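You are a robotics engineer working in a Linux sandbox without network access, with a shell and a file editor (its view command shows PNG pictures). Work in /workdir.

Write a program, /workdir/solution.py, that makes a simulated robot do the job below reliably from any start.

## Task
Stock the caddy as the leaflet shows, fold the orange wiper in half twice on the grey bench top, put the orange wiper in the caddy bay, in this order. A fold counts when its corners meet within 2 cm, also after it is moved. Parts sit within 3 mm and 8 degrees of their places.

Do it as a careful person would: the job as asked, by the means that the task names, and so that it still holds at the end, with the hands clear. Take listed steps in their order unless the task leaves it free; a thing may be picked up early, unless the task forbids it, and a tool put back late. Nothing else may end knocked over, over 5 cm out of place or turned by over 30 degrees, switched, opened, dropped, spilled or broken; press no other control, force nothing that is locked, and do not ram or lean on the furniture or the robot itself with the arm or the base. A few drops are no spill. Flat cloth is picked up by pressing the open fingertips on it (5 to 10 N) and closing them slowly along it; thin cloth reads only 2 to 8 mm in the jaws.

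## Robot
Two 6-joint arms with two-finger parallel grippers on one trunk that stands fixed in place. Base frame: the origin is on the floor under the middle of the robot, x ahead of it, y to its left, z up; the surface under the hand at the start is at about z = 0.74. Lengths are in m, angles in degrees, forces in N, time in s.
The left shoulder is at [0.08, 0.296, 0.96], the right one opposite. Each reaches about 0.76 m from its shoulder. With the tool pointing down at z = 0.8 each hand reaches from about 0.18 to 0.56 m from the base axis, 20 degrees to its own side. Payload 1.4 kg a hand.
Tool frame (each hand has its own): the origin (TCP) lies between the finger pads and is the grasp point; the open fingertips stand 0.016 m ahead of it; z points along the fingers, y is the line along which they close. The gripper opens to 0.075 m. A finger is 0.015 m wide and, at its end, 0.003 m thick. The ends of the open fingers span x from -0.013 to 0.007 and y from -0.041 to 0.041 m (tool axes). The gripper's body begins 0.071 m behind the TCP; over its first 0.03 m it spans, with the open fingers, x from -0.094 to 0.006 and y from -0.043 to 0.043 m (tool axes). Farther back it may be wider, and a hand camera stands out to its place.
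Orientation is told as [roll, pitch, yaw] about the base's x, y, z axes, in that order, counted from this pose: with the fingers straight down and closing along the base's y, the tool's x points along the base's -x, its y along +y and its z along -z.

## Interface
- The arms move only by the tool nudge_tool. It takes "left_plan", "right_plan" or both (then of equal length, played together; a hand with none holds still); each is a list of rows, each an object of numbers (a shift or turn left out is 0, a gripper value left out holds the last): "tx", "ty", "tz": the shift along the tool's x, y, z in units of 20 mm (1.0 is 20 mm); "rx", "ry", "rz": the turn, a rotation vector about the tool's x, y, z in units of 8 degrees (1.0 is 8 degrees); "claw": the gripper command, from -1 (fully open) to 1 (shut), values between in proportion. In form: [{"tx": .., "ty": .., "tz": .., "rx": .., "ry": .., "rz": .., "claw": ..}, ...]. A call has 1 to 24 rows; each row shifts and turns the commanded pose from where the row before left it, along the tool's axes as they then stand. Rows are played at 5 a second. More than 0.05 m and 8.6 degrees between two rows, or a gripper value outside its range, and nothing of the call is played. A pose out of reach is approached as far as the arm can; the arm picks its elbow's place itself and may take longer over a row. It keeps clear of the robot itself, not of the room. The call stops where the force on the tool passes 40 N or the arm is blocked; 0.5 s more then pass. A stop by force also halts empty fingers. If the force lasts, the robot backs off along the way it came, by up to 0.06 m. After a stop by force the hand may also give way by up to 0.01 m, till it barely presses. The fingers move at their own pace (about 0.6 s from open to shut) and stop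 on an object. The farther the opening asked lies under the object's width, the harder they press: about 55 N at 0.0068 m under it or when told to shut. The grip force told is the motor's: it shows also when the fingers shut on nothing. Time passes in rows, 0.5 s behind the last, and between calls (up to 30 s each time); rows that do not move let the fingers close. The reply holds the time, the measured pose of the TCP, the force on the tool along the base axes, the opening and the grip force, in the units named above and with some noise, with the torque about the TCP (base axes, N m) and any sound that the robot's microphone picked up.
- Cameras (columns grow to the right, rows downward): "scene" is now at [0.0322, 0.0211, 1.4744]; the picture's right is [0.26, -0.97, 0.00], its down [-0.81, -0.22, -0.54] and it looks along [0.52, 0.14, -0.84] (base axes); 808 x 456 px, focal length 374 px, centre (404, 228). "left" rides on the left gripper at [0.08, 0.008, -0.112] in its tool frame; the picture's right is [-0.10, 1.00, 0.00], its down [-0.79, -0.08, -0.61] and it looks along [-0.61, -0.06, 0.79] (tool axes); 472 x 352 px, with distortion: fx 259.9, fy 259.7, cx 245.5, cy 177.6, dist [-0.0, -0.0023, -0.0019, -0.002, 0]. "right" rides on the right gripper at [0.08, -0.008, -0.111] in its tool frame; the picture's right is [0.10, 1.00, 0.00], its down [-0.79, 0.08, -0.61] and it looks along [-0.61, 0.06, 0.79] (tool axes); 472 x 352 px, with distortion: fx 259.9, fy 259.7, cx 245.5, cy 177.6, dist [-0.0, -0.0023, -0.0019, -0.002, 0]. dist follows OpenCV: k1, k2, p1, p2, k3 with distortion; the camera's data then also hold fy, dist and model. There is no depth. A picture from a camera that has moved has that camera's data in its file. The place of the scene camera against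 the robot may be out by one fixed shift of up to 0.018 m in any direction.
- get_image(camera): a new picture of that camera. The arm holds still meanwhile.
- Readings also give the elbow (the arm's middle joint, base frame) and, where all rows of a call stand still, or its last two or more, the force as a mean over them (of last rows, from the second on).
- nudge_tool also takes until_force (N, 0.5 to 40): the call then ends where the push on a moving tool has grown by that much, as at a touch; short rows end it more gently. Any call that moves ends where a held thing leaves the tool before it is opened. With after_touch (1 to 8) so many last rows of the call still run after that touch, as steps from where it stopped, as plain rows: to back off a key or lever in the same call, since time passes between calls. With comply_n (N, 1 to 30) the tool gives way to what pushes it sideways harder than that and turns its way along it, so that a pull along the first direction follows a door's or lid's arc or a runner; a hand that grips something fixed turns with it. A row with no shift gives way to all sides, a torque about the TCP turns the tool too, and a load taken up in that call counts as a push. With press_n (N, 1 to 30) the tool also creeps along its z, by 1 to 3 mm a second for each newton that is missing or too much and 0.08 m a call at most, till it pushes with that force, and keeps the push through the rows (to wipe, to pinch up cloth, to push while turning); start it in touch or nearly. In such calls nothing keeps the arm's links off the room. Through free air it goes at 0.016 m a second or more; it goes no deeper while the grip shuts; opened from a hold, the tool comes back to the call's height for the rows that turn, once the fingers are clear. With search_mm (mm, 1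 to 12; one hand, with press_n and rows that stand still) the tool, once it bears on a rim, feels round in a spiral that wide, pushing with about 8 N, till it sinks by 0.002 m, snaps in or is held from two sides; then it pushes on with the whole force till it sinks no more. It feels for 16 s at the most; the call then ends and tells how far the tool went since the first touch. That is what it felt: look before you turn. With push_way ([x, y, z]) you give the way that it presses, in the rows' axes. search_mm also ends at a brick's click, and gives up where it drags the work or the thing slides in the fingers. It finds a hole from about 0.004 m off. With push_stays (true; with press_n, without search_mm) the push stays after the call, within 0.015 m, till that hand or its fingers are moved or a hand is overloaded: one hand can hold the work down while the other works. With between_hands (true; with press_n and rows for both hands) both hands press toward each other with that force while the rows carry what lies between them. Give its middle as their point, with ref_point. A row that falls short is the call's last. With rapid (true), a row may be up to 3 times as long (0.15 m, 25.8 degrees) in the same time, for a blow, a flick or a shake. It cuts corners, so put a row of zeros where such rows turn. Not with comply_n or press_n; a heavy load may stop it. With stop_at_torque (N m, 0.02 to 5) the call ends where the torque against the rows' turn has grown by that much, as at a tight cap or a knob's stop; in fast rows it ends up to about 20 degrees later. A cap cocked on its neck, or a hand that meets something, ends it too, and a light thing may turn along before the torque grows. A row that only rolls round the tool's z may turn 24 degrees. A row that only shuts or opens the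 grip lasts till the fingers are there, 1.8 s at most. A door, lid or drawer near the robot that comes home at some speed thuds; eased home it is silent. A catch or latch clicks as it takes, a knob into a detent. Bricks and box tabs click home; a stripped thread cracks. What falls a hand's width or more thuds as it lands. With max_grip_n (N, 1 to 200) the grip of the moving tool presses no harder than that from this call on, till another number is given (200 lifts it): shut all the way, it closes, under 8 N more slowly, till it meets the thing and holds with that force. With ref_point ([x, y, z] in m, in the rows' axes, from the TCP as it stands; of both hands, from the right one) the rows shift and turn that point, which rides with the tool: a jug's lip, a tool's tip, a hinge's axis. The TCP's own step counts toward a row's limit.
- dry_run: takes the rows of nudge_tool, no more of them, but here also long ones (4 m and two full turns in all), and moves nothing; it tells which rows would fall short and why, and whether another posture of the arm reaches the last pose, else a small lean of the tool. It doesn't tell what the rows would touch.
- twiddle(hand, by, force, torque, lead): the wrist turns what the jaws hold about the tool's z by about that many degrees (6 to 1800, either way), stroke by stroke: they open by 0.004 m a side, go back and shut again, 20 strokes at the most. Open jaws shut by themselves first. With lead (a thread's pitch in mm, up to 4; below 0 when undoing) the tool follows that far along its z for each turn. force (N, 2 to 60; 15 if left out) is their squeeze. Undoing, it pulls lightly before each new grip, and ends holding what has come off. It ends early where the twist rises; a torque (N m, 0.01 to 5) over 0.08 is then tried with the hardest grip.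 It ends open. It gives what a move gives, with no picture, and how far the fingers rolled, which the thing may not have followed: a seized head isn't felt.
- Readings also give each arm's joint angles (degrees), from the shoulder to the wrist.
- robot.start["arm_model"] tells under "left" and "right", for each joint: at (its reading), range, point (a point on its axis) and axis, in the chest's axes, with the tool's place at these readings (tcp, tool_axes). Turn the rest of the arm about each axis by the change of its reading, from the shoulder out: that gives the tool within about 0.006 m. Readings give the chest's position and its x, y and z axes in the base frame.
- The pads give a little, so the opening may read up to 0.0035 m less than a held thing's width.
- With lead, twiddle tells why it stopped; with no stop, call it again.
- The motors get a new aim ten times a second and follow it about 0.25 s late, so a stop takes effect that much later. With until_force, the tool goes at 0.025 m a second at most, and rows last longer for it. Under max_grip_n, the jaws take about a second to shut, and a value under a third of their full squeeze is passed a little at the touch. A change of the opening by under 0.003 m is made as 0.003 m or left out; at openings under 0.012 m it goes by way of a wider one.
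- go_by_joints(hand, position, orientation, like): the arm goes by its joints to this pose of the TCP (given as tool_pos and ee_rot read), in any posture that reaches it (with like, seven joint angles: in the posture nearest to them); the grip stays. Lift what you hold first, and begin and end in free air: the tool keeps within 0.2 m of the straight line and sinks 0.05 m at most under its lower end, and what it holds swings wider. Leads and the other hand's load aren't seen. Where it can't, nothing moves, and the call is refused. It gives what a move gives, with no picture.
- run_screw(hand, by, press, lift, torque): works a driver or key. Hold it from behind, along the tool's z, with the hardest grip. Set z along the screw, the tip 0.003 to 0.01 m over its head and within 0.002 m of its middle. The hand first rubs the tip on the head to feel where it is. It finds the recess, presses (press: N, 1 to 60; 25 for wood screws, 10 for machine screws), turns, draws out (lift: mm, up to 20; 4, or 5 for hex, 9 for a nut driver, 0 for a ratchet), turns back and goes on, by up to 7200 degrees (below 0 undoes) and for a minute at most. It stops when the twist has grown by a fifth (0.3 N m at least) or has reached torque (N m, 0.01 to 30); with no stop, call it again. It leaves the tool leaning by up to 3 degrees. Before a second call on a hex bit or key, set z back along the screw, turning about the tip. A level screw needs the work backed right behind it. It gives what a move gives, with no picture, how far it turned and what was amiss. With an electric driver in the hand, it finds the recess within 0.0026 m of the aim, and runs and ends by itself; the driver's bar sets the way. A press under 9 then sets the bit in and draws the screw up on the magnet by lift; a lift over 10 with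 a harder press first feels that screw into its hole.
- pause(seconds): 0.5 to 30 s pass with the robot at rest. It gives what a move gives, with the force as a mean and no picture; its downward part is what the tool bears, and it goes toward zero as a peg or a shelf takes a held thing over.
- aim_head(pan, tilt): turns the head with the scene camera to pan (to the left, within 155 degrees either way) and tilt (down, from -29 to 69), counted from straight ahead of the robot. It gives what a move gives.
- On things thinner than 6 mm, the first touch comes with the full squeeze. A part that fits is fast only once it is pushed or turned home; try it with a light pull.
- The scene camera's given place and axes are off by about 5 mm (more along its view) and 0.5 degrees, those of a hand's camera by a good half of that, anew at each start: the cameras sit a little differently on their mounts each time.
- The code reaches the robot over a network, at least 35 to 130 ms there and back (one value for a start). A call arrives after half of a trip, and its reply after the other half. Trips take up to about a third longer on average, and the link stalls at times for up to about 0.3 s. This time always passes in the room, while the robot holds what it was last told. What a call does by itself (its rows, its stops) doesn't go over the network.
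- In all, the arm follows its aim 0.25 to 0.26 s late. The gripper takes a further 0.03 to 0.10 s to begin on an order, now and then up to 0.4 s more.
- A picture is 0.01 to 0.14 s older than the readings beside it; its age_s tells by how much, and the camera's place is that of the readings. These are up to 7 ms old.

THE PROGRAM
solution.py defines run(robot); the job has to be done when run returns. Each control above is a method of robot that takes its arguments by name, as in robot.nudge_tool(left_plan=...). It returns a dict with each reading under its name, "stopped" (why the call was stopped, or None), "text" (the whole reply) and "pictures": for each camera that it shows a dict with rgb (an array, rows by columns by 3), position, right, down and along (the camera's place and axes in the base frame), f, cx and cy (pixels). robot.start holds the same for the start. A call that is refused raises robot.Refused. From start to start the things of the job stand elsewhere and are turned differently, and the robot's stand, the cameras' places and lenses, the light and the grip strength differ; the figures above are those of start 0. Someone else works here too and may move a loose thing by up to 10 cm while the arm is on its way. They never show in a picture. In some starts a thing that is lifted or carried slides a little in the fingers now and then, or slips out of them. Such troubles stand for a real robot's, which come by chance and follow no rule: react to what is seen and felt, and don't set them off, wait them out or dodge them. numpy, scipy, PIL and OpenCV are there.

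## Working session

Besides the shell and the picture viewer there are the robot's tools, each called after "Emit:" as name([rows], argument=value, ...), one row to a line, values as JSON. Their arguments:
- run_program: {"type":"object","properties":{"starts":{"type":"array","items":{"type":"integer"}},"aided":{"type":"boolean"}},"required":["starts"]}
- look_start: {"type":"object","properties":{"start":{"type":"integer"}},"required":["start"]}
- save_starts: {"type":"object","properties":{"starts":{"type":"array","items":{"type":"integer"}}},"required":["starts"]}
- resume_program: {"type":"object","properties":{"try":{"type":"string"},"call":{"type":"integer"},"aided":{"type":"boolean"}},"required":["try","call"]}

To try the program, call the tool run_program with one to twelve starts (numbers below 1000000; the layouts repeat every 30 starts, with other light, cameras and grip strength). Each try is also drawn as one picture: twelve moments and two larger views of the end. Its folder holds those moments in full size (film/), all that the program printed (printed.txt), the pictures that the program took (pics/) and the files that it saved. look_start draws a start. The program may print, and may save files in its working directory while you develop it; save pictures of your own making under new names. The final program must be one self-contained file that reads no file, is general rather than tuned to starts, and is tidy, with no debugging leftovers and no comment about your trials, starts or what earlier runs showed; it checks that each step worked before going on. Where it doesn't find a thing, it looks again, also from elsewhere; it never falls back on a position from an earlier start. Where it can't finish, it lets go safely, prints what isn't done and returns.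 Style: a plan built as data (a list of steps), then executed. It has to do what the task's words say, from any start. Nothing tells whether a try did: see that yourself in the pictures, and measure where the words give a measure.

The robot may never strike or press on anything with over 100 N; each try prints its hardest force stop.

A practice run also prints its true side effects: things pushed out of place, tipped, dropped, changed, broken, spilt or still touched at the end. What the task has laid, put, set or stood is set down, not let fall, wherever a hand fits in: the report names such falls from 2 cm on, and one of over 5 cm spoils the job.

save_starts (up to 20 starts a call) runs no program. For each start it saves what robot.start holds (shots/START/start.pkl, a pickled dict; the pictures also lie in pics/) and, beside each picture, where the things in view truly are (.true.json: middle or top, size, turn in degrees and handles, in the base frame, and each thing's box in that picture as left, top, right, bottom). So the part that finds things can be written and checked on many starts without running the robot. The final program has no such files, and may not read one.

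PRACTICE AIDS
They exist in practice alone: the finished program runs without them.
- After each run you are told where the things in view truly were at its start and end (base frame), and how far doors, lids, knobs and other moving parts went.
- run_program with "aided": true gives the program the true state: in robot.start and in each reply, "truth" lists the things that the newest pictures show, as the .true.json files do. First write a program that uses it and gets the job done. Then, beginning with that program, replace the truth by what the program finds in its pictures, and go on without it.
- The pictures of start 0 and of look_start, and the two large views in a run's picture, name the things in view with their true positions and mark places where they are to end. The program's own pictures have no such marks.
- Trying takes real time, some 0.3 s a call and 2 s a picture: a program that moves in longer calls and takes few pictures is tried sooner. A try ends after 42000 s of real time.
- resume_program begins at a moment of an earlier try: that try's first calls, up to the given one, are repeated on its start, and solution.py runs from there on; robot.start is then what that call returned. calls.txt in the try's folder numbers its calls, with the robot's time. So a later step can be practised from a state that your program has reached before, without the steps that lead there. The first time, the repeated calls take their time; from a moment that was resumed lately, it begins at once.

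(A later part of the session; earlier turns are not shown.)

```bash
cd /workdir/runs; for f in 120_start4 128_start4 134_start4; do echo "=== $f"; awk '/^def stow/{p=1;n=0} p{print; n++} p&&n>3&&/^(#|def|$)/{if(++e>1){exit}}' $f/solution.py | cut -c1-220| head -22; done; grep -E "stow|hanging|closed|fold2" 120_start4/log.txt | tail -12 | cut -c1-260; ls 120_start4 | grep pkl | tail -22 | tr '\n' ' '
```

```text
=== 120_start4
def stow_wiper(rig, room, outline):
    """Lift the folded cloth by its open end and lay it out in the bay, from the left to the right."""
    end = Hem.toward(outline, -90)
    hold = gather_end(rig, room, end, "right", 4)
    way = level(heading_of(room.caddy[:3, 0]) - 80)
    aim = at_height(carry(room.caddy, BAY_MIDDLE + [0.07 - CORNER_GAP[4], GATHER_DEPTH[4] - 0.072, 0]), BAY_Z + 0.004)
    upright = hold.moved(turn_about_z(heading_of(-way) - heading_of(end.inward))).axes
    axes = {"right": Rotation.from_rotvec(35 * np.cross(UP, way), degrees=True).as_matrix() @ upright}
    stations = [(0.14, 0.185)] + [(1.08 * up, up) for up in np.linspace(0.125, 0.03, 5)] + [(0, 0.018)]
    track = [aim - back * way + up * UP for back, up in stations]
    start = tips(rig)["right"]
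    rising = [start + back * end.inward + up * UP for back, up in ((0.02, 0.04), (0.06, 0.09), (0.09, 0.175))]
    lead_wiper(rig, room, {"right": rising}, {"right": hold.axes})
    lead_wiper(rig, room, {"right": line(rising[-1], track[0], 5)}, axes, rest=3)
    rig.look('scene'); FE('hanging')  #dbg
    lead_wiper(rig, room, {"right": track[1:]}, axes, step=0.02)
    pose, openings = rig.arms["right"].pose, line(0.008, 0.035, 5)
    rig.press({"right": [shifted(pose, 0.3 * each * UP) for each in openings]}, {}, {"right": openings}, rest=2)
    rig.look('right')  #dbg
    pose = rig.arms["right"].pose
    rig.move({"right": [shifted(pose, up * UP - 0.05 * pose[:3, 2]) for up in (0, 0.04)]}, step=0.012)

=== 128_start4
def stow_wiper(rig, room, outline):
    """Hang the folded cloth from its near corners and lay it out in the bay, toward the robot."""
    near = Hem.near(outline)
    corner = at_height(carry(room.caddy, BAY_MIDDLE + [-0.072, near.length / 2, 0]), BAY_Z + 0.002)
    place = Hem.running(corner, heading_of(room.caddy[:3, 0]) - 90, near.length)
    holds, offsets = take_hem(rig, room, near, hem_holds(room, near, corner_gathers))
    hang_and_lay(rig, room, near, holds, offsets, place, HALF_DRAWING[:-1] + [(0, 0.005)])
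    open_along(rig, 0 * UP, 0.0, 0.035)

# ---- dev only
=== 134_start4
def stow_wiper(rig, room, outline):
    """Hang the folded cloth from its near edge and lay it out in the bay, toward the robot."""
    near = Hem.near(outline)
    corner = at_height(carry(room.caddy, BAY_MIDDLE + [-0.082, near.length / 2, 0]), BAY_Z + 0.002)
    place = Hem.running(corner, heading_of(room.caddy[:3, 0]) - 90, near.length)
    holds, offsets = take_hem(rig, room, near, hem_holds(room, near, partial(edge_gathers, plies=4)))
    hang_and_lay(rig, room, near, holds, offsets, place, HALF_DRAWING)
    open_along(rig, -place.inward, 0.0, 0.03)

# ---- dev only
[551s c151 t267.9] # fold2 0.0228
[551s c151 t267.9] wiper # fold2 [[0.519, -0.355, 0.741], [0.517, -0.349, 0.743], [0.513, -0.344, 0.756], [0.512, -0.34, 0.778]] 0.25 0.789 sides [0.041 0.007 0.014 0.022]
[551s c151 t267.9] # fold2 fold1 err [0.0066 0.0224] all 0.0405
[551s c151 t267.9] RESULT fold2 True
[578s c160 t281.4] wiper closed [[0.514, -0.337, 0.747], [0.517, -0.331, 0.753], [0.517, -0.328, 0.754], [0.521, -0.325, 0.755]] 0.24 0.792 sides [0.016 0.009 0.003 0.005]
[583s c161 t283.1] closed [0.0042]
[608s c164 t291.3] wiper hanging [[0.433, 0.205, 0.929], [0.433, 0.204, 0.934], [0.432, 0.204, 0.936], [0.438, 0.204, 0.938]] 0.12 0.943 sides [0.01  0.005 0.002 0.006]
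[608s c164 t291.3] hanging fold1 err [0.0051 0.0063] all 0.0103
[630s c170 t303.8] # stow 0.0197
[630s c170 t303.8] wiper # stow [[0.456, 0.058, 0.745], [0.455, 0.058, 0.747], [0.453, 0.063, 0.748], [0.455, 0.056, 0.75]] 0.23 0.784 sides [0.005 0.002 0.005 0.008]
[630s c170 t303.8] # stow fold1 err [0.0055 0.0055] all 0.0075
[630s c170 t303.8] RESULT stow True
v027_right.pkl v028_scene.pkl v029_left.pkl v030_right.pkl v031_left.pkl v032_right.pkl v033_scene.pkl v034_left.pkl v035_right.pkl v036_left.pkl v037_right.pkl v038_scene.pkl v039_right.pkl v040_right.pkl v041_right.pkl v042_right.pkl v043_scene.pkl v044_right.pkl v045_right.pkl v046_scene.pkl v047_right.pkl v048_scene.pkl 
```

```bash
cd /workdir/runs; awk '/^def gather_end/{p=1} p{print} p&&/^$/{exit}' 120_start4/solution.py | cut -c1-200; grep -E "^(CORNER_GAP|GATHER_DEPTH)|CORNER_GAP.*=" 120_start4/solution.py | head -3;  awk '/^def gather\(/{p=1} p{print} p&&/^$/{exit}' 120_start4/solution.py | cut -c1-200; for d in 108_start10 116_start10 119_start3 120_start10 120_start2 120_start22 120_start6 104_start25; do echo == $d; python3 - $d <<'PY'
import re,sys,numpy as np
L=open(sys.argv[1]+'/log.txt').read().split('\n')
idx=[i for i,l in enumerate(L) if re.search(r'# stow\w* fold1 err',l)]
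for i in idx:
    out=[]
    for l in L[max(0,i-45):i]:
        m=re.search(r'c(\d+) t[\d.]+\] wiper (# fold2|closed|hanging|# stow\w*) (\[\[.*?\]\])',l)
        if m:
            c=np.array(eval(m[3])); 
            if m[2]=='# fold2': out=[]
            out.append(f"c{m[1]} {m[2]} "+' '.join('(%d,%d,%d)'%tuple(np.round(1e3*(p-np.r_[c[0,:2],0.74]))) for p in c))
        m=re.search(r'\] closed (.*)',l)
        if m: out.append(m[1])
    print('\n'.join(out[-5:]))
PY
done
```

```text
def gather_end(rig, room, end, corner, plies):
    """Take an end of the folded cloth with the right hand."""
    holds = choose_holds(room, {"right": edge_gathers(end, corner, plies)}, rig.arms["left"].balls)
    return gather_edge(rig, room, end, holds, {"right": corner})["right"]

CORNER_GAP, GATHER_DEPTH = {1: 0.006, 2: 0.068, 4: 0.045}, {1: 0.022, 2: 0.032, 4: 0.032}
== 108_start10
c49 # fold2 (0,0,10) (11,12,11) (22,7,1) (4,20,31)
c58 closed (0,0,11) (1,-13,9) (2,-16,7) (2,-12,32)
[0.0037]
c62 hanging (0,0,200) (5,4,201) (14,-3,197) (-1,-16,218)
c68 # stow (0,0,15) (7,14,25) (14,29,5) (9,6,37)
== 116_start10
c45 # fold2 (0,0,13) (24,-2,1) (21,-13,3) (21,-16,9)
c54 closed (0,0,32) (21,5,4) (18,2,10) (19,0,13)
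[0.006]
c58 hanging (0,0,215) (26,19,195) (24,14,202) (23,11,204)
c64 # stow (0,0,31) (23,0,5) (22,-6,8) (23,-9,11)
== 119_start3
c189 # fold2 (0,0,1) (-13,-4,3) (-22,7,33) (1,-10,17)
c196 closed (0,0,1) (-18,2,2) (-32,-2,28) (2,4,26)
[0.004]
c200 hanging (0,0,194) (29,-59,10) (-34,-4,208) (-1,2,222)
c206 # stow (0,0,5) (3,50,5) (-24,-37,12) (1,-29,13)
== 120_start10
c199 # fold2 (0,0,5) (7,3,7) (-9,9,14) (-7,-12,1)
c208 closed (0,0,4) (-3,-6,5) (-14,5,5) (-8,0,4)
[0.003]
c212 hanging (0,0,27) (-85,-174,5) (-57,-1,11) (-121,-1,198)
c218 # stow (0,0,27) (-81,-174,5) (-53,-5,14) (-99,-152,7)
== 120_start2
c306 # fold2 (0,0,10) (3,-1,1) (-9,11,32) (-3,1,39)
c314 closed (0,0,17) (3,0,14) (4,4,12) (3,-12,46)
[0.0038]
c318 hanging (0,0,199) (3,1,197) (4,6,196) (5,-20,224)
c324 # stow (0,0,25) (-3,-5,15) (-2,29,37) (2,-9,54)
== 120_start22
c162 # fold2 (0,0,1) (-43,17,38) (-29,-16,1) (-8,7,12)
c170 closed (0,0,1) (-17,29,23) (-27,3,1) (-7,10,13)
[0.0]
c174 # stow (0,0,1) (-19,20,14) (-25,-9,4) (-5,8,12)
c174 # stow (0,0,1) (-19,20,14) (-25,-9,4) (-5,8,12)
c183 closed (0,0,1) (-20,12,13) (-22,15,6) (-9,11,15)
[0.0046]
c187 hanging (0,0,5) (-51,92,196) (-53,95,187) (-30,110,185)
c193 # stow (0,0,5) (-39,-49,19) (-33,-49,5) (-10,-34,17)
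== 120_start6
c278 # fold2 (0,0,3) (2,-16,1) (-4,1,19) (-30,-30,1)
c287 closed (0,0,2) (-1,-17,1) (-6,5,14) (-28,-7,4)
[0.0034]
c291 hanging (0,0,180) (-17,-114,5) (-19,12,219) (-31,-7,198)
c297 # stow (0,0,7) (-39,34,5) (-9,9,29) (-31,-22,5)
== 104_start25
c8 closed (0,0,4) (4,-20,2) (11,-13,28) (3,-8,26)
[0.0062]
c13 hanging (0,0,187) (7,-19,184) (11,-17,211) (3,-12,209)
c20 # stowed (0,0,8) (11,-8,8) (10,-5,20) (6,6,21)
```

```bash
cd /workdir/dev; for s in 10 2 6 22; do ls ../runs/120_start$s | grep -c "^v.*pkl"; done; python3 - <<'PY'
import glob,pickle,re
for s in (10,2,6,22):
    L=open(f'../runs/120_start{s}/log.txt').read()
    cs=[int(x) for x in re.findall(r'c(\d+) t[\d.]+\] # stow 0',L)]
    fs=sorted(glob.glob(f'../runs/120_start{s}/v*.pkl'))
    print(s,[[i for i,f in enumerate(fs) if pickle.load(open(f,'rb'))['calls']==c] for c in cs])
PY
python3 full.py 6 0.68 120_start4:43,44,45,46,47,48
```

```text
87
88
85
103
10 [[58]]
2 [[87]]
6 [[81]]
22 [[46], [51]]
```

```bash
cd /workdir/runs; grep -l "corner_gathers" */solution.py | tr '\n' ' '; echo; awk '/^def corner_gathers/{p=1} p{print} p&&/^$/{exit}' 128_start4/solution.py | cut -c1-200; for d in 12[1-9]_* 13[0-9]_* 14[0-5]_*; do grep -H -E "TROUBLE stow|RESULT stow" $d/log.txt | cut -c1-120; done; for d in 132_start4 134_start4 135_start4 137_start0 137_start22 137_start7; do echo == $d; python3 - $d <<'PY'
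import re,sys,numpy as np
L=open(sys.argv[1]+'/log.txt').read().split('\n')
idx=[i for i,l in enumerate(L) if re.search(r'# stow\w* fold1 err',l)]
for i in idx:
    out=[]
    for l in L[max(0,i-45):i]:
        m=re.search(r'c(\d+) t[\d.]+\] wiper (# fold2|# start|closed|hanging|# stow\w*) (\[\[.*?\]\])',l)
        if m:
            c=np.array(eval(m[3])); 
            if m[2]=='# fold2': out=[]
            out.append(f"c{m[1]} {m[2]} "+' '.join('(%d,%d,%d)'%tuple(np.round(1e3*(p-np.r_[c[0,:2],0.74]))) for p in c))
        m=re.search(r'\] closed (.*)',l)
        if m: out.append(m[1])
    print('\n'.join(out[-5:]))
PY
done
```

```text
128_start4/solution.py 129_start4/solution.py 130_start4/solution.py 131_start4/solution.py 132_start4/solution.py 133_start4/solution.py 
def corner_gathers(hem, hand):
    """Pinches that stand on the bench astride a corner and push all its plies together."""
    ways = level(heading_of(hem.inward + SIDE[hand] * hem.along) + np.array([0, -10, 10]))
    return [Pinch(at_height(hem.corners[hand] + (CORNER_DEPTH - 0.008) * ways[0], BENCH_Z), np.cross(UP, way), 2 * CORNER_DEPTH + 0.012,
                  0.008 * ways[0], way, 2.0 * (k > 0), weight=4.5) for k, way in enumerate(ways)]

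132_start4/log.txt:[242s c43 t272.0] RESULT stow False
134_start4/log.txt:[229s c53 t276.3] RESULT stow True
135_start4/log.txt:[247s c63 t259.1] RESULT stow True
137_start0/log.txt:[1442s c324 t588.5] RESULT stow True
137_start22/log.txt:[910s c197 t375.4] RESULT stow True
137_start7/log.txt:[927s c213 t389.7] RESULT stow False
140_start22/log.txt:[236s c60 t374.1] RESULT stow True
143_start1/log.txt:[2015s c361 t646.0] RESULT stow False
143_start5/log.txt:[1893s c493 t803.3] RESULT stow True
145_start0/log.txt:[329s c111 t351.9] RESULT stow True
== 132_start4
c21 # fold2 (0,0,2) (72,-43,1) (15,-43,1) (38,-42,11)
c31 closed (0,0,1) (55,-28,1) (14,-30,5) (33,-4,23)
[0.0026, 0.0029]
c36 hanging (0,0,130) (22,-59,43) (22,-101,181) (40,-90,211)
c43 # stow (0,0,5) (76,-57,5) (-17,-107,11) (9,-84,30)
== 134_start4
c32 # fold2 (0,0,4) (31,-33,1) (29,-30,1) (29,-29,6)
c44 closed (0,0,46) (26,-24,27) (25,-32,29) (22,-29,37)
[0.0037, 0.0035]
c46 hanging (0,0,186) (10,-32,154) (10,-40,157) (11,-37,165)
c53 # stow (0,0,11) (34,-36,5) (25,-40,12) (32,-35,18)
== 135_start4
c43 # fold2 (0,0,16) (-5,25,12) (-15,8,1) (4,6,1)
c54 closed (0,0,50) (10,17,25) (9,-7,26) (-5,-6,1)
[0.0033, 0.0044]
c56 hanging (0,0,181) (-1,8,150) (-1,-14,158) (-38,-82,92)
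c63 # stow (0,0,34) (-20,15,5) (-12,-8,5) (42,-82,5)
== 137_start0
c303 # fold2 (0,0,16) (-9,2,12) (-12,9,6) (-12,0,4)
c315 closed (0,0,38) (-27,1,44) (-26,6,1) (-28,-3,1)
[0.0015, 0.005]
c317 hanging (0,0,167) (-26,-4,172) (-55,-131,79) (-67,-101,105)
c324 # stow (0,0,24) (-28,-18,5) (14,-88,5) (16,-56,5)
== 137_start22
c176 # fold2 (0,0,1) (6,-5,14) (2,17,8) (-7,-3,1)
c188 closed (0,0,1) (10,-1,45) (9,24,47) (20,3,25)
[0.003, 0.0042]
c190 hanging (0,0,51) (55,145,178) (54,170,178) (54,146,157)
c197 # stow (0,0,5) (-70,142,30) (-65,165,30) (-64,148,6)
== 137_start7
c192 # fold2 (0,0,14) (-1,-14,1) (-4,-18,2) (-2,7,3)
c204 closed (0,0,31) (-35,-17,1) (-34,-21,4) (3,3,27)
[0.0036, 0.0088]
c206 hanging (0,0,161) (-45,-119,40) (-18,-78,54) (1,3,156)
c213 # stow (0,0,12) (68,-135,5) (117,-85,5) (0,6,8)
```

```bash
cd /workdir/dev; python3 full.py 5 0.8 120_start4:43,45,46,47,48 120_start2:82,84,85,86,87 120_start10:53,55,56,57,58 120_start6:76,78,79,80,81
```

```text
(no output)
```

View /workdir/view/v.png

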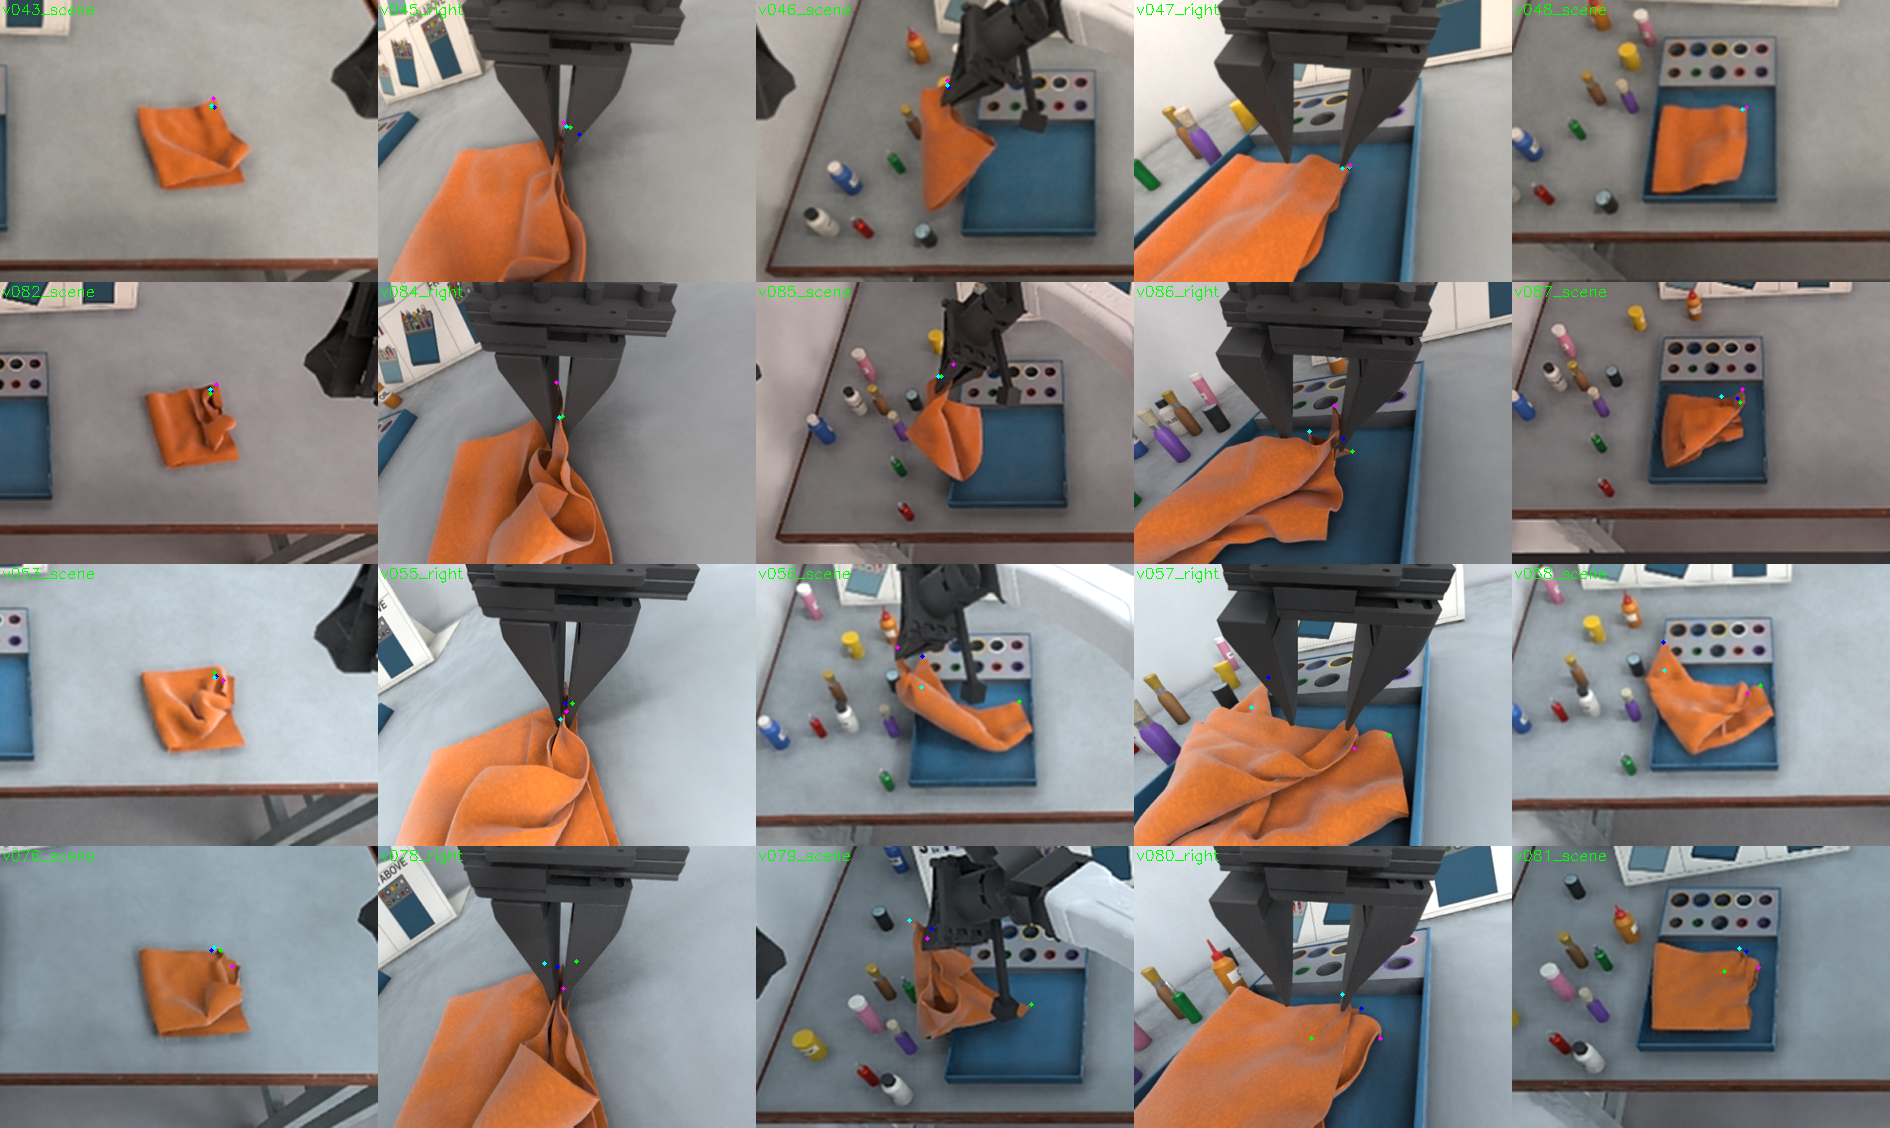

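```bash
cd /workdir/dev; cp src/66_folding.py old_66r.py; python3 - <<'PY'
s=open('src/66_folding.py').read()
i=s.index('def sight_corner(')
s=s[:i]+'''def side_edge(outline, hand):
    """The folded cloth's edge on a hand's side, from its near corner to its far one."""
    edge = Hem.near(outline, 90 * SIDE[hand])
    return Hem({"left": edge.corners[other(hand)], "right": edge.corners[hand]}, mirrored=hand == "left")


def sight_corner(rig, hand, edge, depth=0.045):
    """The edge moved to where a hand's camera shows its near corner."""
    across, along = corner_offsets(Outline(rig.look(hand), edge.corners["left"]), edge, "left", depth)
    shift = (across or 0) * edge.inward + (along or 0) * edge.along
    return replace(edge, corners={each: point + shift for each, point in edge.corners.items()})


def take_edge(rig, room, hand, edge, gap, plies):
    """Gather an edge at a gap from its near corner; tells the hand's axes and the gap as it came about."""
    pinch = gather(edge.corners["left"] + gap * edge.along, edge.inward, edge.along, plies)
    holds = choose_holds(room, {hand: [pinch]}, rig.arms[other(hand)].balls)
    hover_over(rig, room, holds, 0.04)
    seen = sight_corner(rig, hand, edge)
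    hold = close_on(rig, {hand: holds[hand].moved(pose_of(seen.middle - edge.middle))})[hand]
    return hold.axes, (hold.pinch.at(0) - seen.corners["left"]) @ edge.along


def rolled(axes, angle):
    """Axes of a hand that has turned about the edge that it holds, its back toward the left."""
    return Rotation.from_rotvec(angle * level(heading_of(axes[:, 1]) + 90), degrees=True).as_matrix() @ axes


def slip_off(rig, hand, opening):
    """Open a hand with its lower finger at rest, and draw it back, out from under the edge that it held."""
    rig.look(hand); ST('down')  #dbg
    _, across, ahead = rig.arms[hand].pose[:3, :3].T
    rig.shift({hand: opening / 2 * across * np.sign(across[2])}, jaws={hand: opening}, rest=2)
    rig.look(hand); ST('open')  #dbg
    rig.shift({hand: -0.06 * ahead}, step=0.012)


def fold_second(rig, room, outline):
    """Take the doubled cloth's right end and bring it over onto the left one."""
    goal = side_edge(outline, "left")
    axes, gap = take_edge(rig, room, "right", side_edge(outline, "right"), END_GAP, 2)
    for stations, roll in FLIPPING:
        track = goal.corners["left"] + (gap - OUTWARD) * goal.along + (np.array(stations) + [SHORT, 0]) @ [goal.inward, UP]
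        lead_wiper(rig, room, {"right": track}, {"right": rolled(axes, roll)}, stiffness=hinged(goal.along), step=0.02, rest=2)
        if stations is not FLIPPING[-1][0]:
            goal = sight_corner(rig, "right", goal, 0.03)
    rig.settle({"right": at_tip(track[-1], rig.arms["right"].pose[:3, :3])}, within=0.003, tries=1)
    dbg('aims', goal.corners["left"], track[-1], tips(rig))  #dbg
    slip_off(rig, "right", 0.016)


def stow_wiper(rig, room, outline, place=None):
    """Hang the folded cloth from its open edge, close to its four corners, and lay it out in the bay from right to left."""
    edge = side_edge(outline, "left")
    axes, gap = take_edge(rig, room, "left", edge, STOW_GAP, 4)
    ST('closed')  #dbg
    corner = at_height(carry(room.caddy, BAY_MIDDLE + [-HALF_SIDE / 2, HALF_SIDE / 2, 0]), BAY_Z)
    place = place or Hem.running(corner, heading_of(room.caddy[:3, 0]), HALF_SIDE, mirrored=True)
    axes = {"left": rolled(turn_about_z(heading_of(place.along) - heading_of(edge.along))[:3, :3] @ axes, 35)}
    track = place.corners["left"] + gap * place.along + np.array(INTO_BAY) @ [place.inward, UP, place.along]
    carry_wiper(rig, room, {"left": track[0]}, axes, stiffness=hinged(place.along))
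    rig.look('scene'); rig.look('left'); W('hanging'); ST('hang')  #dbg
    lead_wiper(rig, room, {"left": track[1:]}, axes, stiffness=hinged(place.along), step=0.02)
    slip_off(rig, "left", 0.035)
    room.lowest = {}
'''
s=s.replace("INTO_BAY = [(0.15, 0.175), (0.15, 0.14), (0.12, 0.122), (0.085, 0.095), (0.05, 0.066), (0.02, 0.04), (0, 0.02)]",
"INTO_BAY = [(0.172, 0.2, 0.04), (0.172, 0.15, 0.04), (0.16, 0.125, 0.034), (0.135, 0.1, 0.027), (0.11, 0.078, 0.02), (0.086, 0.054, 0.012), (0.062, 0.032, 0.006), (0.034, 0.018, 0)]")
s=s.replace("END_GAP, SHORT, OUTWARD = 0.045, 0.038, 0.005","END_GAP, SHORT, OUTWARD, STOW_GAP = 0.045, 0.019, 0.005, 0.018")
s=s.replace("{1: 0.032, 2: 0.036, 4: 0.044}","{1: 0.032, 2: 0.036, 4: 0.038}")
open('src/66_folding.py','w').write(s)
PY
cat q23.py; cat e1.py; tail -3 ../runs/145_start0/log.txt | cut -c1-200; grep -E "RESULT|ST |# " ../runs/145_start0/log.txt | cut -c1-160 | head -20; head -3 ../runs/145_start0/calls.txt; cat ../runs/145_start0/printed.txt | head
```

```text
from mock import *
import glob,pickle
exec(open('loop.py').read())
def views(D,cam): return [load_view(f) for f in sorted(glob.glob(f'../runs/{D}/v*{cam}.pkl'))]
D='145_start0'; V={c:views(D,c) for c in ('scene','left','right')}
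cal=pickle.load(open(glob.glob(f'../runs/{D}/s*_cal.pkl')[0],'rb'))
rig=MockRig(); room=dev_room(cal['caddy'],rig.arms); lib._D.on=False; lib._D.ids=[0,1,2,3]
quiet(('PLIES','ST','chosen'))
def case(scene,looks,f):
    it={h:iter(x) for h,x in looks.items()}; lib._D.truth=scene.truth
    rig.look=lambda c:scene if c=='scene' else next(it[c],looks[c][-1])
    try: f(rig,room,Outline(scene)); print('ok')
    except Trouble as e: print('trouble',e)
    [rig.put(h,park_pose(h)) for h in SIDE]
g=lambda n:load_view(glob.glob(f'../runs/{D}/v{n:03d}_*.pkl')[0])
case(g(1),{'left':[g(2),g(6),g(10)],'right':[g(3),g(7),g(11)]},STEPS[2][1])
case(g(25),{'left':[g(23),g(26)]},STEPS[4][1])
room.lowest={}
case(g(34),{'left':[g(35)]},STEPS[6][1])
case(g(27),{'right':[g(28)]},STEPS[5][1])
for k,n in ((1,1),(2,12),(3,25),(4,27),(5,34),(6,34)):
    if g(n).cam=='scene': print(STEPS[k][0],STEPS[k][2](room,Outline(g(n))))
def stack(tag):
    c=W(tag); dbg('STACK',tag,' '.join(f'({1e3*p[0]:.0f},{1e3*p[1]:.0f},{1e3*p[2]:.0f})' for p in (c[_D.ids]-c[_D.ids[0]])[1:]),'all',round(1e3*cdist(c,c).max())); return c[_D.ids]
def tidy(rig,room,z,rounds=2):
    for k in range(rounds+1):
        o=Outline(rig.look('scene')); hem=Hem.near(o); c=stack('tidy'); idle=rig.arms['right'].balls
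        hover_over(rig,room,choose_holds(room,corner_pleats(hem,{'left':at_height(c[:3].mean(0),z)}),idle),0.045); v=rig.look('left'); dbg('PEEK',v.n); dbg_save('stack',view=v.n,c=c)
        shift=at_height(c[:3].mean(0)-c[3],0)
        if k==rounds or np.linalg.norm(shift)<0.006: break
        move_corners(rig,room,choose_holds(room,corner_pleats(hem,{'left':at_height(c[3],z)}),idle),{'left':shift}); park(rig,room,['left'])
    park(rig,room)
def run(robot):
    global END_GAP,SHORT
    rig,caddy=dev_setup(robot,False); rig.look('scene'); room=dev_room(caddy,rig.arms)
    what,END_GAP,SHORT=ARGS
    o=survey(rig,'start'); c=W('start'); r=np.argsort(-c[:,1]); L=sorted(r[:2],key=lambda k:c[k,0]); R=sorted(r[2:],key=lambda k:-c[k,0]); _D.ids=L+R; _D.tops=[L[1],R[0]]; dbg("IDS",_D.ids)
    if 'a' in what: align_plies(rig,room,o); park(rig,room); o=survey(rig,'align'); dbg('RESULT align',lies_halved(room,o))
    if 'f' in what:
        fold_second(rig,room,o); park(rig,room); o=survey(rig,'fold2'); dbg('RESULT fold2',lies_quartered(room,o))
        tidy(rig,room,WIPER_Z+0.002,2*('t' in what)); o=survey(rig,'tidy')
    if 's' in what:
        stow_wiper(rig,room,o); park(rig,room); o=survey(rig,'stow'); dbg('RESULT stow',lies_in_bay(room,o)); tidy(rig,room,BAY_Z+0.004,0)
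[330s c112 t351.9] STACK tidy (-25,5,6) (-32,-4,6) (-39,-13,7) all 42
[330s c112 t351.9] chosen 0.0 [(-3, 0, array([0.3566, 0.1926]))]
[332s c114 t356.4] PEEK 35
[2s c2 t197.7] # start 0.0488
[2s c2 t197.7] wiper # start [[0.286, -0.291, 0.751], [0.289, 0.004, 0.752], [0.314, 0.003, 0.746], [0.314, -0.294, 0.745]] 0.55 0.752 sides [0.029 0.295 0.026 
[2s c2 t197.7] # start fold1 err [0.0288 0.0257] all 0.2991
[133s c44 t251.8] # align 0.0428
[133s c44 t251.8] wiper # align [[0.26, -0.282, 0.749], [0.288, 0.003, 0.745], [0.291, 0.006, 0.745], [0.266, -0.277, 0.749]] 0.49 0.753 sides [0.008 0.286 0.00
[133s c44 t251.8] # align fold1 err [0.0078 0.0042] all 0.2897
[133s c44 t251.8] RESULT align True
[199s c69 t284.2] # fold2 0.023
[199s c69 t284.2] wiper # fold2 [[0.28, -0.023, 0.75], [0.288, 0.003, 0.744], [0.292, 0.008, 0.744], [0.288, -0.001, 0.75]] 0.27 0.773 sides [0.023 0.028 0.006 
[199s c69 t284.2] # fold2 fold1 err [0.0234 0.0064] all 0.0338
[199s c69 t284.2] RESULT fold2 True
[262s c92 t320.4] # tidy 0.0223
[262s c92 t320.4] wiper # tidy [[0.288, -0.001, 0.747], [0.287, 0.003, 0.742], [0.291, 0.009, 0.742], [0.285, -0.003, 0.745]] 0.26 0.768 sides [0.004 0.006 0.00
[262s c92 t320.4] # tidy fold1 err [0.0041 0.0072] all 0.0137
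[329s c111 t351.9] # stow 0.0215
[329s c111 t351.9] wiper # stow [[0.322, 0.21, 0.755], [0.361, 0.223, 0.748], [0.336, 0.228, 0.754], [0.329, 0.219, 0.754]] 0.24 0.773 sides [0.011 0.042 0.026 
[329s c111 t351.9] # stow fold1 err [0.0114 0.0262] all 0.0417
[329s c111 t351.9] RESULT stow True
1 3.2 s nudge_tool
2 4.5 s aim_head
3 4.6 s get_image
```

```bash
cd /workdir/dev; grep -n "STOW_GAP\|def take_edge" src/66_folding.py | head; cat > e2.py <<'EOF'
def run(robot):
    rig,caddy=dev_setup(robot,False); rig.look('scene'); room=dev_room(caddy,rig.arms)
    o=survey(rig,'start'); c=W('start'); r=np.argsort(-c[:,1]); L=sorted(r[:2],key=lambda k:c[k,2]); R=sorted(r[2:],key=lambda k:-c[k,2]); _D.ids=L+R
    if abs(L[0]-R[1]) not in (1,3): _D.ids=L+R[::-1]
    dbg('IDS',_D.ids); ST('strip')
    for step in ARGS:
        {'f':fold_second,'s':stow_wiper}[step](rig,room,o); park(rig,room); o=survey(rig,step); ST(step)
EOF
cat > q24.py <<'EOF'
exec(open('q23.py').read().split("case(g(1)")[0])
import glob
for n in range(12,30): print(n,g(n).cam,end='; ')
sc=[n for n in range(10,16) if g(n).cam=='scene']
case(g(sc[0]),{'right':[g(sc[0]+1),g(sc[0]+4)]},STEPS[3][1])
case(g(27),{'left':[g(26)]},STEPS[5][1])
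EOF
./B.sh e2.py '"fs"' 0 && python3 q24.py 2>&1 | tail -25 | cut -c1-200
```

```text
10:END_GAP, SHORT, OUTWARD, STOW_GAP = 0.045, 0.019, 0.005, 0.018
281:def take_edge(rig, room, hand, edge, gap, plies):
322:    axes, gap = take_edge(rig, room, "left", edge, STOW_GAP, 4)
12 scene; 13 right; 14 right; 15 scene; 16 right; 17 scene; 18 right; 19 scene; 20 right; 21 scene; 22 scene; 23 left; 24 left; 25 scene; 26 left; 27 scene; 28 right; 29 right; chosen 0.0 [(-7, 0, arr
ok
chosen 0.2 [(-6, 0, array([ 0.2976, -0.0082]))]
ok
```

Emit:
resume_program(try="145_start0", call=44, aided=true)

```text
start 0: the program ran to its end; ended at 89 s after 4 calls; force stops 0; side effects: none; picture: runs/148_start0/film.png
truly, at the start (base frame, m): spirit bottle middle [0.304, 0.44, 0.778], turned 89.0 degrees; grease pot middle [0.709, 0.355, 0.764], turned -65.0 degrees; polish bottle middle [0.298, 0.344, 0.774], turned 88.0 degrees; swab tube middle [0.407, 0.429, 0.78], turned 78.0 degrees; brass brush middle [0.587, 0.288, 0.781], turned -69.0 degrees; go gauge middle [0.465, 0.403, 0.773], turned -94.0 degrees; loupe middle [0.537, 0.34, 0.761], turned -34.0 degrees; no-go gauge middle [0.393, 0.343, 0.773], turned -64.0 degrees; bristle brush middle [0.352, 0.333, 0.781], turned -68.0 degrees; orange wiper middle [0.424, -0.151, 0.764], its own corners [[0.425, -0.152, 0.741], [0.429, -0.251, 0.747], [0.478, -0.137, 0.753], [0.371, -0.069, 0.741]], 18% lying open; grey bench top top [0.598, -0.06, 0.74], turned -90.0 degrees; caddy bay top [0.398, 0.155, 0.744], turned -90.0 degrees; care caddy middle [0.448, 0.155, 0.752], turned -90.0 degrees
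truly, at the end (base frame, m): oil bottle middle [0.612, 0.344, 0.784], turned -157.0 degrees; spirit bottle middle [0.304, 0.44, 0.778], turned 89.0 degrees; grease pot middle [0.709, 0.355, 0.764], turned -65.0 degrees; polish bottle middle [0.298, 0.344, 0.774], turned 88.0 degrees; swab tube middle [0.407, 0.429, 0.78], turned 78.0 degrees; brass brush middle [0.587, 0.288, 0.781], turned -69.0 degrees; go gauge middle [0.465, 0.403, 0.773], turned -94.0 degrees; loupe middle [0.537, 0.34, 0.761], turned -34.0 degrees; no-go gauge middle [0.393, 0.343, 0.773], turned -64.0 degrees; bristle brush middle [0.352, 0.333, 0.781], turned -68.0 degrees; orange wiper middle [0.377, -0.26, 0.751], its own corners [[0.378, -0.215, 0.761], [0.391, -0.066, 0.741], [0.37, -0.225, 0.741], [0.404, -0.468, 0.745]], 49% lying open; caddy bay top [0.398, 0.155, 0.744], turned -90.0 degrees; care caddy middle [0.448, 0.155, 0.752], turned -90.0 degrees; leaflet middle [0.758, 0.01, 0.873], turned -88.0 degrees
```

```bash
cd /workdir/runs; grep -n " 251.8 s" 145_start0/calls.txt; tail -5 148_start0/log.txt | cut -c1-200; for s in 15 1; do grep "RESULT align" 147_start$s/log.txt | head -1; done; sed -n 130p 147_start15/calls.txt
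```

```text
142:142 251.8 s nudge_tool
                                   ~~~~~~~^^^^^^^^^^^^^^^^^^^^^^^^^^^^^^^^^^^^^^
  File "solution.py", line 1898, in __init__
    raise Trouble("the wiper is not on the bench")
<run_path>.Trouble: the wiper is not on the bench

[562s c130 t240.8] RESULT align True
[635s c169 t316.6] RESULT align True
130 240.9 s get_image
```

Emit:
resume_program(try="145_start0", call=142, aided=true)

```text
start 0: the program ran to its end; ended at 313 s after 44 calls; force stops 0; side effects: none; picture: runs/149_start0/film.png
truly, at the start (base frame, m): spirit bottle middle [0.304, 0.44, 0.778], turned 89.0 degrees; grease pot middle [0.709, 0.355, 0.764], turned -65.0 degrees; polish bottle middle [0.298, 0.344, 0.774], turned 88.0 degrees; swab tube middle [0.407, 0.429, 0.78], turned 78.0 degrees; brass brush middle [0.587, 0.288, 0.781], turned -69.0 degrees; go gauge middle [0.465, 0.403, 0.773], turned -94.0 degrees; loupe middle [0.537, 0.34, 0.761], turned -34.0 degrees; no-go gauge middle [0.393, 0.343, 0.773], turned -64.0 degrees; bristle brush middle [0.352, 0.333, 0.781], turned -68.0 degrees; orange wiper middle [0.424, -0.151, 0.764], its own corners [[0.425, -0.152, 0.741], [0.429, -0.251, 0.747], [0.478, -0.137, 0.753], [0.371, -0.069, 0.741]], 18% lying open; grey bench top top [0.598, -0.06, 0.74], turned -90.0 degrees; caddy bay top [0.398, 0.155, 0.744], turned -90.0 degrees; care caddy middle [0.448, 0.155, 0.752], turned -90.0 degrees
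truly, at the end (base frame, m): oil bottle middle [0.612, 0.344, 0.784], turned -157.0 degrees; spirit bottle middle [0.304, 0.44, 0.778], turned 89.0 degrees; grease pot middle [0.709, 0.355, 0.764], turned -65.0 degrees; polish bottle middle [0.298, 0.344, 0.774], turned 88.0 degrees; swab tube middle [0.407, 0.429, 0.78], turned 78.0 degrees; brass brush middle [0.587, 0.288, 0.781], turned -69.0 degrees; go gauge middle [0.465, 0.403, 0.773], turned -94.0 degrees; loupe middle [0.537, 0.34, 0.761], turned -34.0 degrees; no-go gauge middle [0.393, 0.343, 0.773], turned -64.0 degrees; bristle brush middle [0.352, 0.333, 0.781], turned -68.0 degrees; orange wiper middle [0.373, 0.127, 0.756], its own corners [[0.31, 0.203, 0.745], [0.319, 0.201, 0.745], [0.326, 0.2, 0.747], [0.371, 0.193, 0.757]], 25% lying open; grey bench top top [0.598, -0.06, 0.74], turned -90.0 degrees; caddy bay top [0.398, 0.155, 0.744], turned -90.0 degrees
```

```bash
cd /workdir/dev; grep -E "ST |closed \[|IDS|aims|edge off|touch" ../runs/149_start0/log.txt | cut -c1-200; ls ../runs/149_start0/*.pkl | wc -l; python3 full.py 5 0.8 149_start0:1,2,3,6,7,8,9,10,11,12,13,14,15,16
```

```text
[528s c2 t251.8] IDS [np.int64(2), np.int64(1), np.int64(0), np.int64(3)]
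[528s c2 t251.8] ST strip L (-3,-3,0) R (-6,-5,0)
[531s c4 t256.4] edge off left [np.float64(0.004854328726175892), np.float64(0.0029271263353961366)]
[538s c8 t261.5] touch {'right': (array([ 1.1, -0.6, -1.7]), array([-1.1, -0.1,  5.6]))}
[555s c12 t267.1] wiper closed [[0.286, -0.249, 0.791], [0.288, 0.003, 0.745], [0.291, 0.006, 0.745], [0.288, -0.245, 0.797]] 0.47 0.797 sides [0.007 0.256 0.004 0.256]
[555s c12 t267.1] closed [0.0027]
[565s c14 t270.4] edge off left [np.float64(-0.0020808306030529835), np.float64(0.002243112056072363)]
[571s c16 t272.3] edge off left [np.float64(0.0006732655504086311), np.float64(0.0007095095144792717)]
[579s c18 t275.9] aims [0.2872 0.0072 0.742 ] [ 0.3267 -0.0149  0.756 ] {'left': array([0.2852, 0.3292, 1.1417]), 'right': array([ 0.3287, -0.0152,  0.7585])}
[580s c19 t275.9] ST down (-4,-5,0) (17,-6,4) (51,-15,8) all 56
[584s c21 t277.2] ST open (-4,-5,1) (11,-9,0) (49,-16,7) all 54
[591s c24 t283.2] ST f (-5,-5,0) (10,-10,1) (51,-14,6) all 57
[593s c26 t287.6] edge off left [np.float64(-0.0036722118763287985), np.float64(0.005042758634359058)]
[604s c30 t292.5] touch {'left': (array([-3. ,  2.4, -1.1]), array([-0.7, -0.8,  5.5]))}
[620s c34 t297.9] wiper closed [[0.285, -0.013, 0.78], [0.292, -0.018, 0.776], [0.298, -0.022, 0.776], [0.345, -0.022, 0.773]] 0.24 0.788 sides [0.061 0.009 0.007 0.047]
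[620s c34 t297.9] closed [0.0035]
[620s c34 t297.9] ST closed (-6,4,0) (-13,9,4) (47,0,-3) all 61
[636s c37 t302.3] ST hang (-6,3,0) (-13,9,3) (45,6,-8) all 59
[650s c39 t306.1] ST down (-6,3,-1) (-13,10,2) (47,0,-4) all 61
[653s c41 t307.4] ST open (-7,1,-1) (-11,1,2) (42,-9,11) all 55
[659s c44 t313.0] ST s (-7,1,-2) (-16,3,-2) (45,-7,10) all 63
17
```

View /workdir/view/v.png

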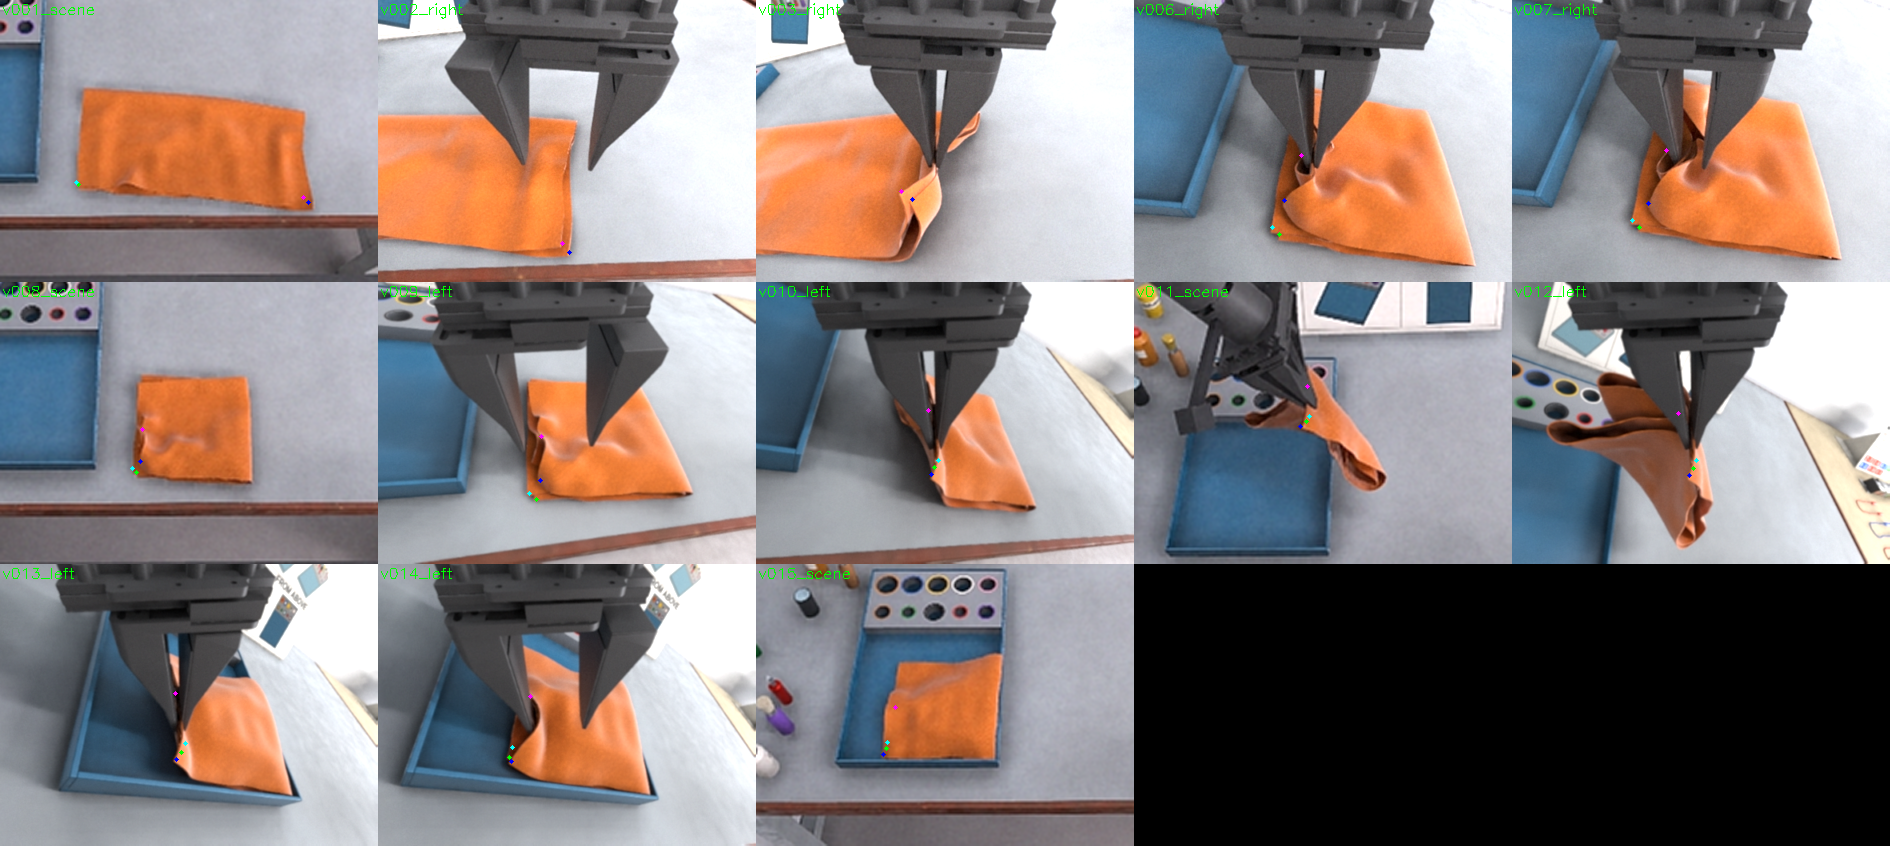

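```bash
cd /workdir/dev; sed -i 's/END_GAP, SHORT, OUTWARD, STOW_GAP = 0.045, 0.019/END_GAP, SHORT, OUTWARD, STOW_GAP = 0.018, 0.019/; s/^INTO_BAY = .*/INTO_BAY = [(0.155, 0.2, 0.04), (0.155, 0.15, 0.04), (0.14, 0.125, 0.034), (0.115, 0.1, 0.027), (0.09, 0.078, 0.02), (0.066, 0.054, 0.012), (0.04, 0.032, 0.006), (0.014, 0.018, 0)]/' src/66_folding.py; sed -i 's/    dbg(.IDS.,_D.ids); ST(.strip.)/    _D.ids=[1,2,3,0]; ST("strip")/' e2.py; ./B.sh e2.py '"fs"' 0; grep -n "1,2,3,0" ../solution.py | head -2
```

```text
2843:    _D.ids=[1,2,3,0]; ST("strip")
```

Emit:
resume_program(try="145_start0", call=142, aided=true)

```text
start 0: the program ran to its end; ended at 313 s after 43 calls; force stops 0; side effects: none; picture: runs/150_start0/film.png
truly, at the start (base frame, m): spirit bottle middle [0.304, 0.44, 0.778], turned 89.0 degrees; grease pot middle [0.709, 0.355, 0.764], turned -65.0 degrees; polish bottle middle [0.298, 0.344, 0.774], turned 88.0 degrees; swab tube middle [0.407, 0.429, 0.78], turned 78.0 degrees; brass brush middle [0.587, 0.288, 0.781], turned -69.0 degrees; go gauge middle [0.465, 0.403, 0.773], turned -94.0 degrees; loupe middle [0.537, 0.34, 0.761], turned -34.0 degrees; no-go gauge middle [0.393, 0.343, 0.773], turned -64.0 degrees; bristle brush middle [0.352, 0.333, 0.781], turned -68.0 degrees; orange wiper middle [0.424, -0.151, 0.764], its own corners [[0.425, -0.152, 0.741], [0.429, -0.251, 0.747], [0.478, -0.137, 0.753], [0.371, -0.069, 0.741]], 18% lying open; grey bench top top [0.598, -0.06, 0.74], turned -90.0 degrees; caddy bay top [0.398, 0.155, 0.744], turned -90.0 degrees; care caddy middle [0.448, 0.155, 0.752], turned -90.0 degrees
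truly, at the end (base frame, m): oil bottle middle [0.612, 0.344, 0.784], turned -157.0 degrees; spirit bottle middle [0.304, 0.44, 0.778], turned 89.0 degrees; grease pot middle [0.709, 0.355, 0.764], turned -65.0 degrees; polish bottle middle [0.298, 0.344, 0.774], turned 88.0 degrees; swab tube middle [0.407, 0.429, 0.78], turned 78.0 degrees; brass brush middle [0.587, 0.288, 0.781], turned -69.0 degrees; go gauge middle [0.465, 0.403, 0.773], turned -94.0 degrees; loupe middle [0.537, 0.34, 0.761], turned -34.0 degrees; no-go gauge middle [0.393, 0.343, 0.773], turned -64.0 degrees; bristle brush middle [0.352, 0.333, 0.781], turned -68.0 degrees; orange wiper middle [0.387, 0.134, 0.754], its own corners [[0.317, 0.215, 0.75], [0.312, 0.027, 0.741], [0.329, 0.224, 0.745], [0.318, 0.232, 0.745]], 33% lying open; grey bench top top [0.598, -0.06, 0.74], turned -90.0 degrees; caddy bay top [0.398, 0.155, 0.744], turned -90.0 degrees
```

```bash
cd /workdir/dev; grep -E "ST |closed \[0|aims" ../runs/150_start0/log.txt | cut -c1-200; python3 full.py 5 0.8 150_start0:3,4,5,6,7,8,9,10,14,15
```

```text
[3s c2 t251.8] ST strip L (3,3,0) R (6,5,0)
[28s c12 t266.7] closed [0.0035]
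[54s c18 t275.5] aims [0.2866 0.0075 0.742 ] [ 0.2988 -0.0126  0.756 ] {'left': array([0.2852, 0.3292, 1.1417]), 'right': array([ 0.3006, -0.0122,  0.7569])}
[54s c19 t275.5] ST down (5,7,-1) (24,-6,44) (1,-12,22) all 51
[58s c21 t276.8] ST open (4,7,1) (12,-14,39) (-3,-15,14) all 44
[66s c24 t282.8] ST f (5,7,2) (5,18,0) (0,-3,6) all 22
[90s c33 t296.7] closed [0.004]
[90s c33 t296.7] ST closed (-2,-10,19) (3,-4,19) (-8,-10,31) all 34
[101s c36 t301.0] ST hang L (66,51,197) R (10,9,-12)
[114s c38 t305.7] ST down (15,194,16) (19,198,17) (9,188,29) all 200
[118s c40 t307.0] ST open (17,197,4) (12,194,18) (6,176,20) all 198
[123s c43 t312.6] ST s (17,197,4) (6,205,4) (5,188,9) all 205
```

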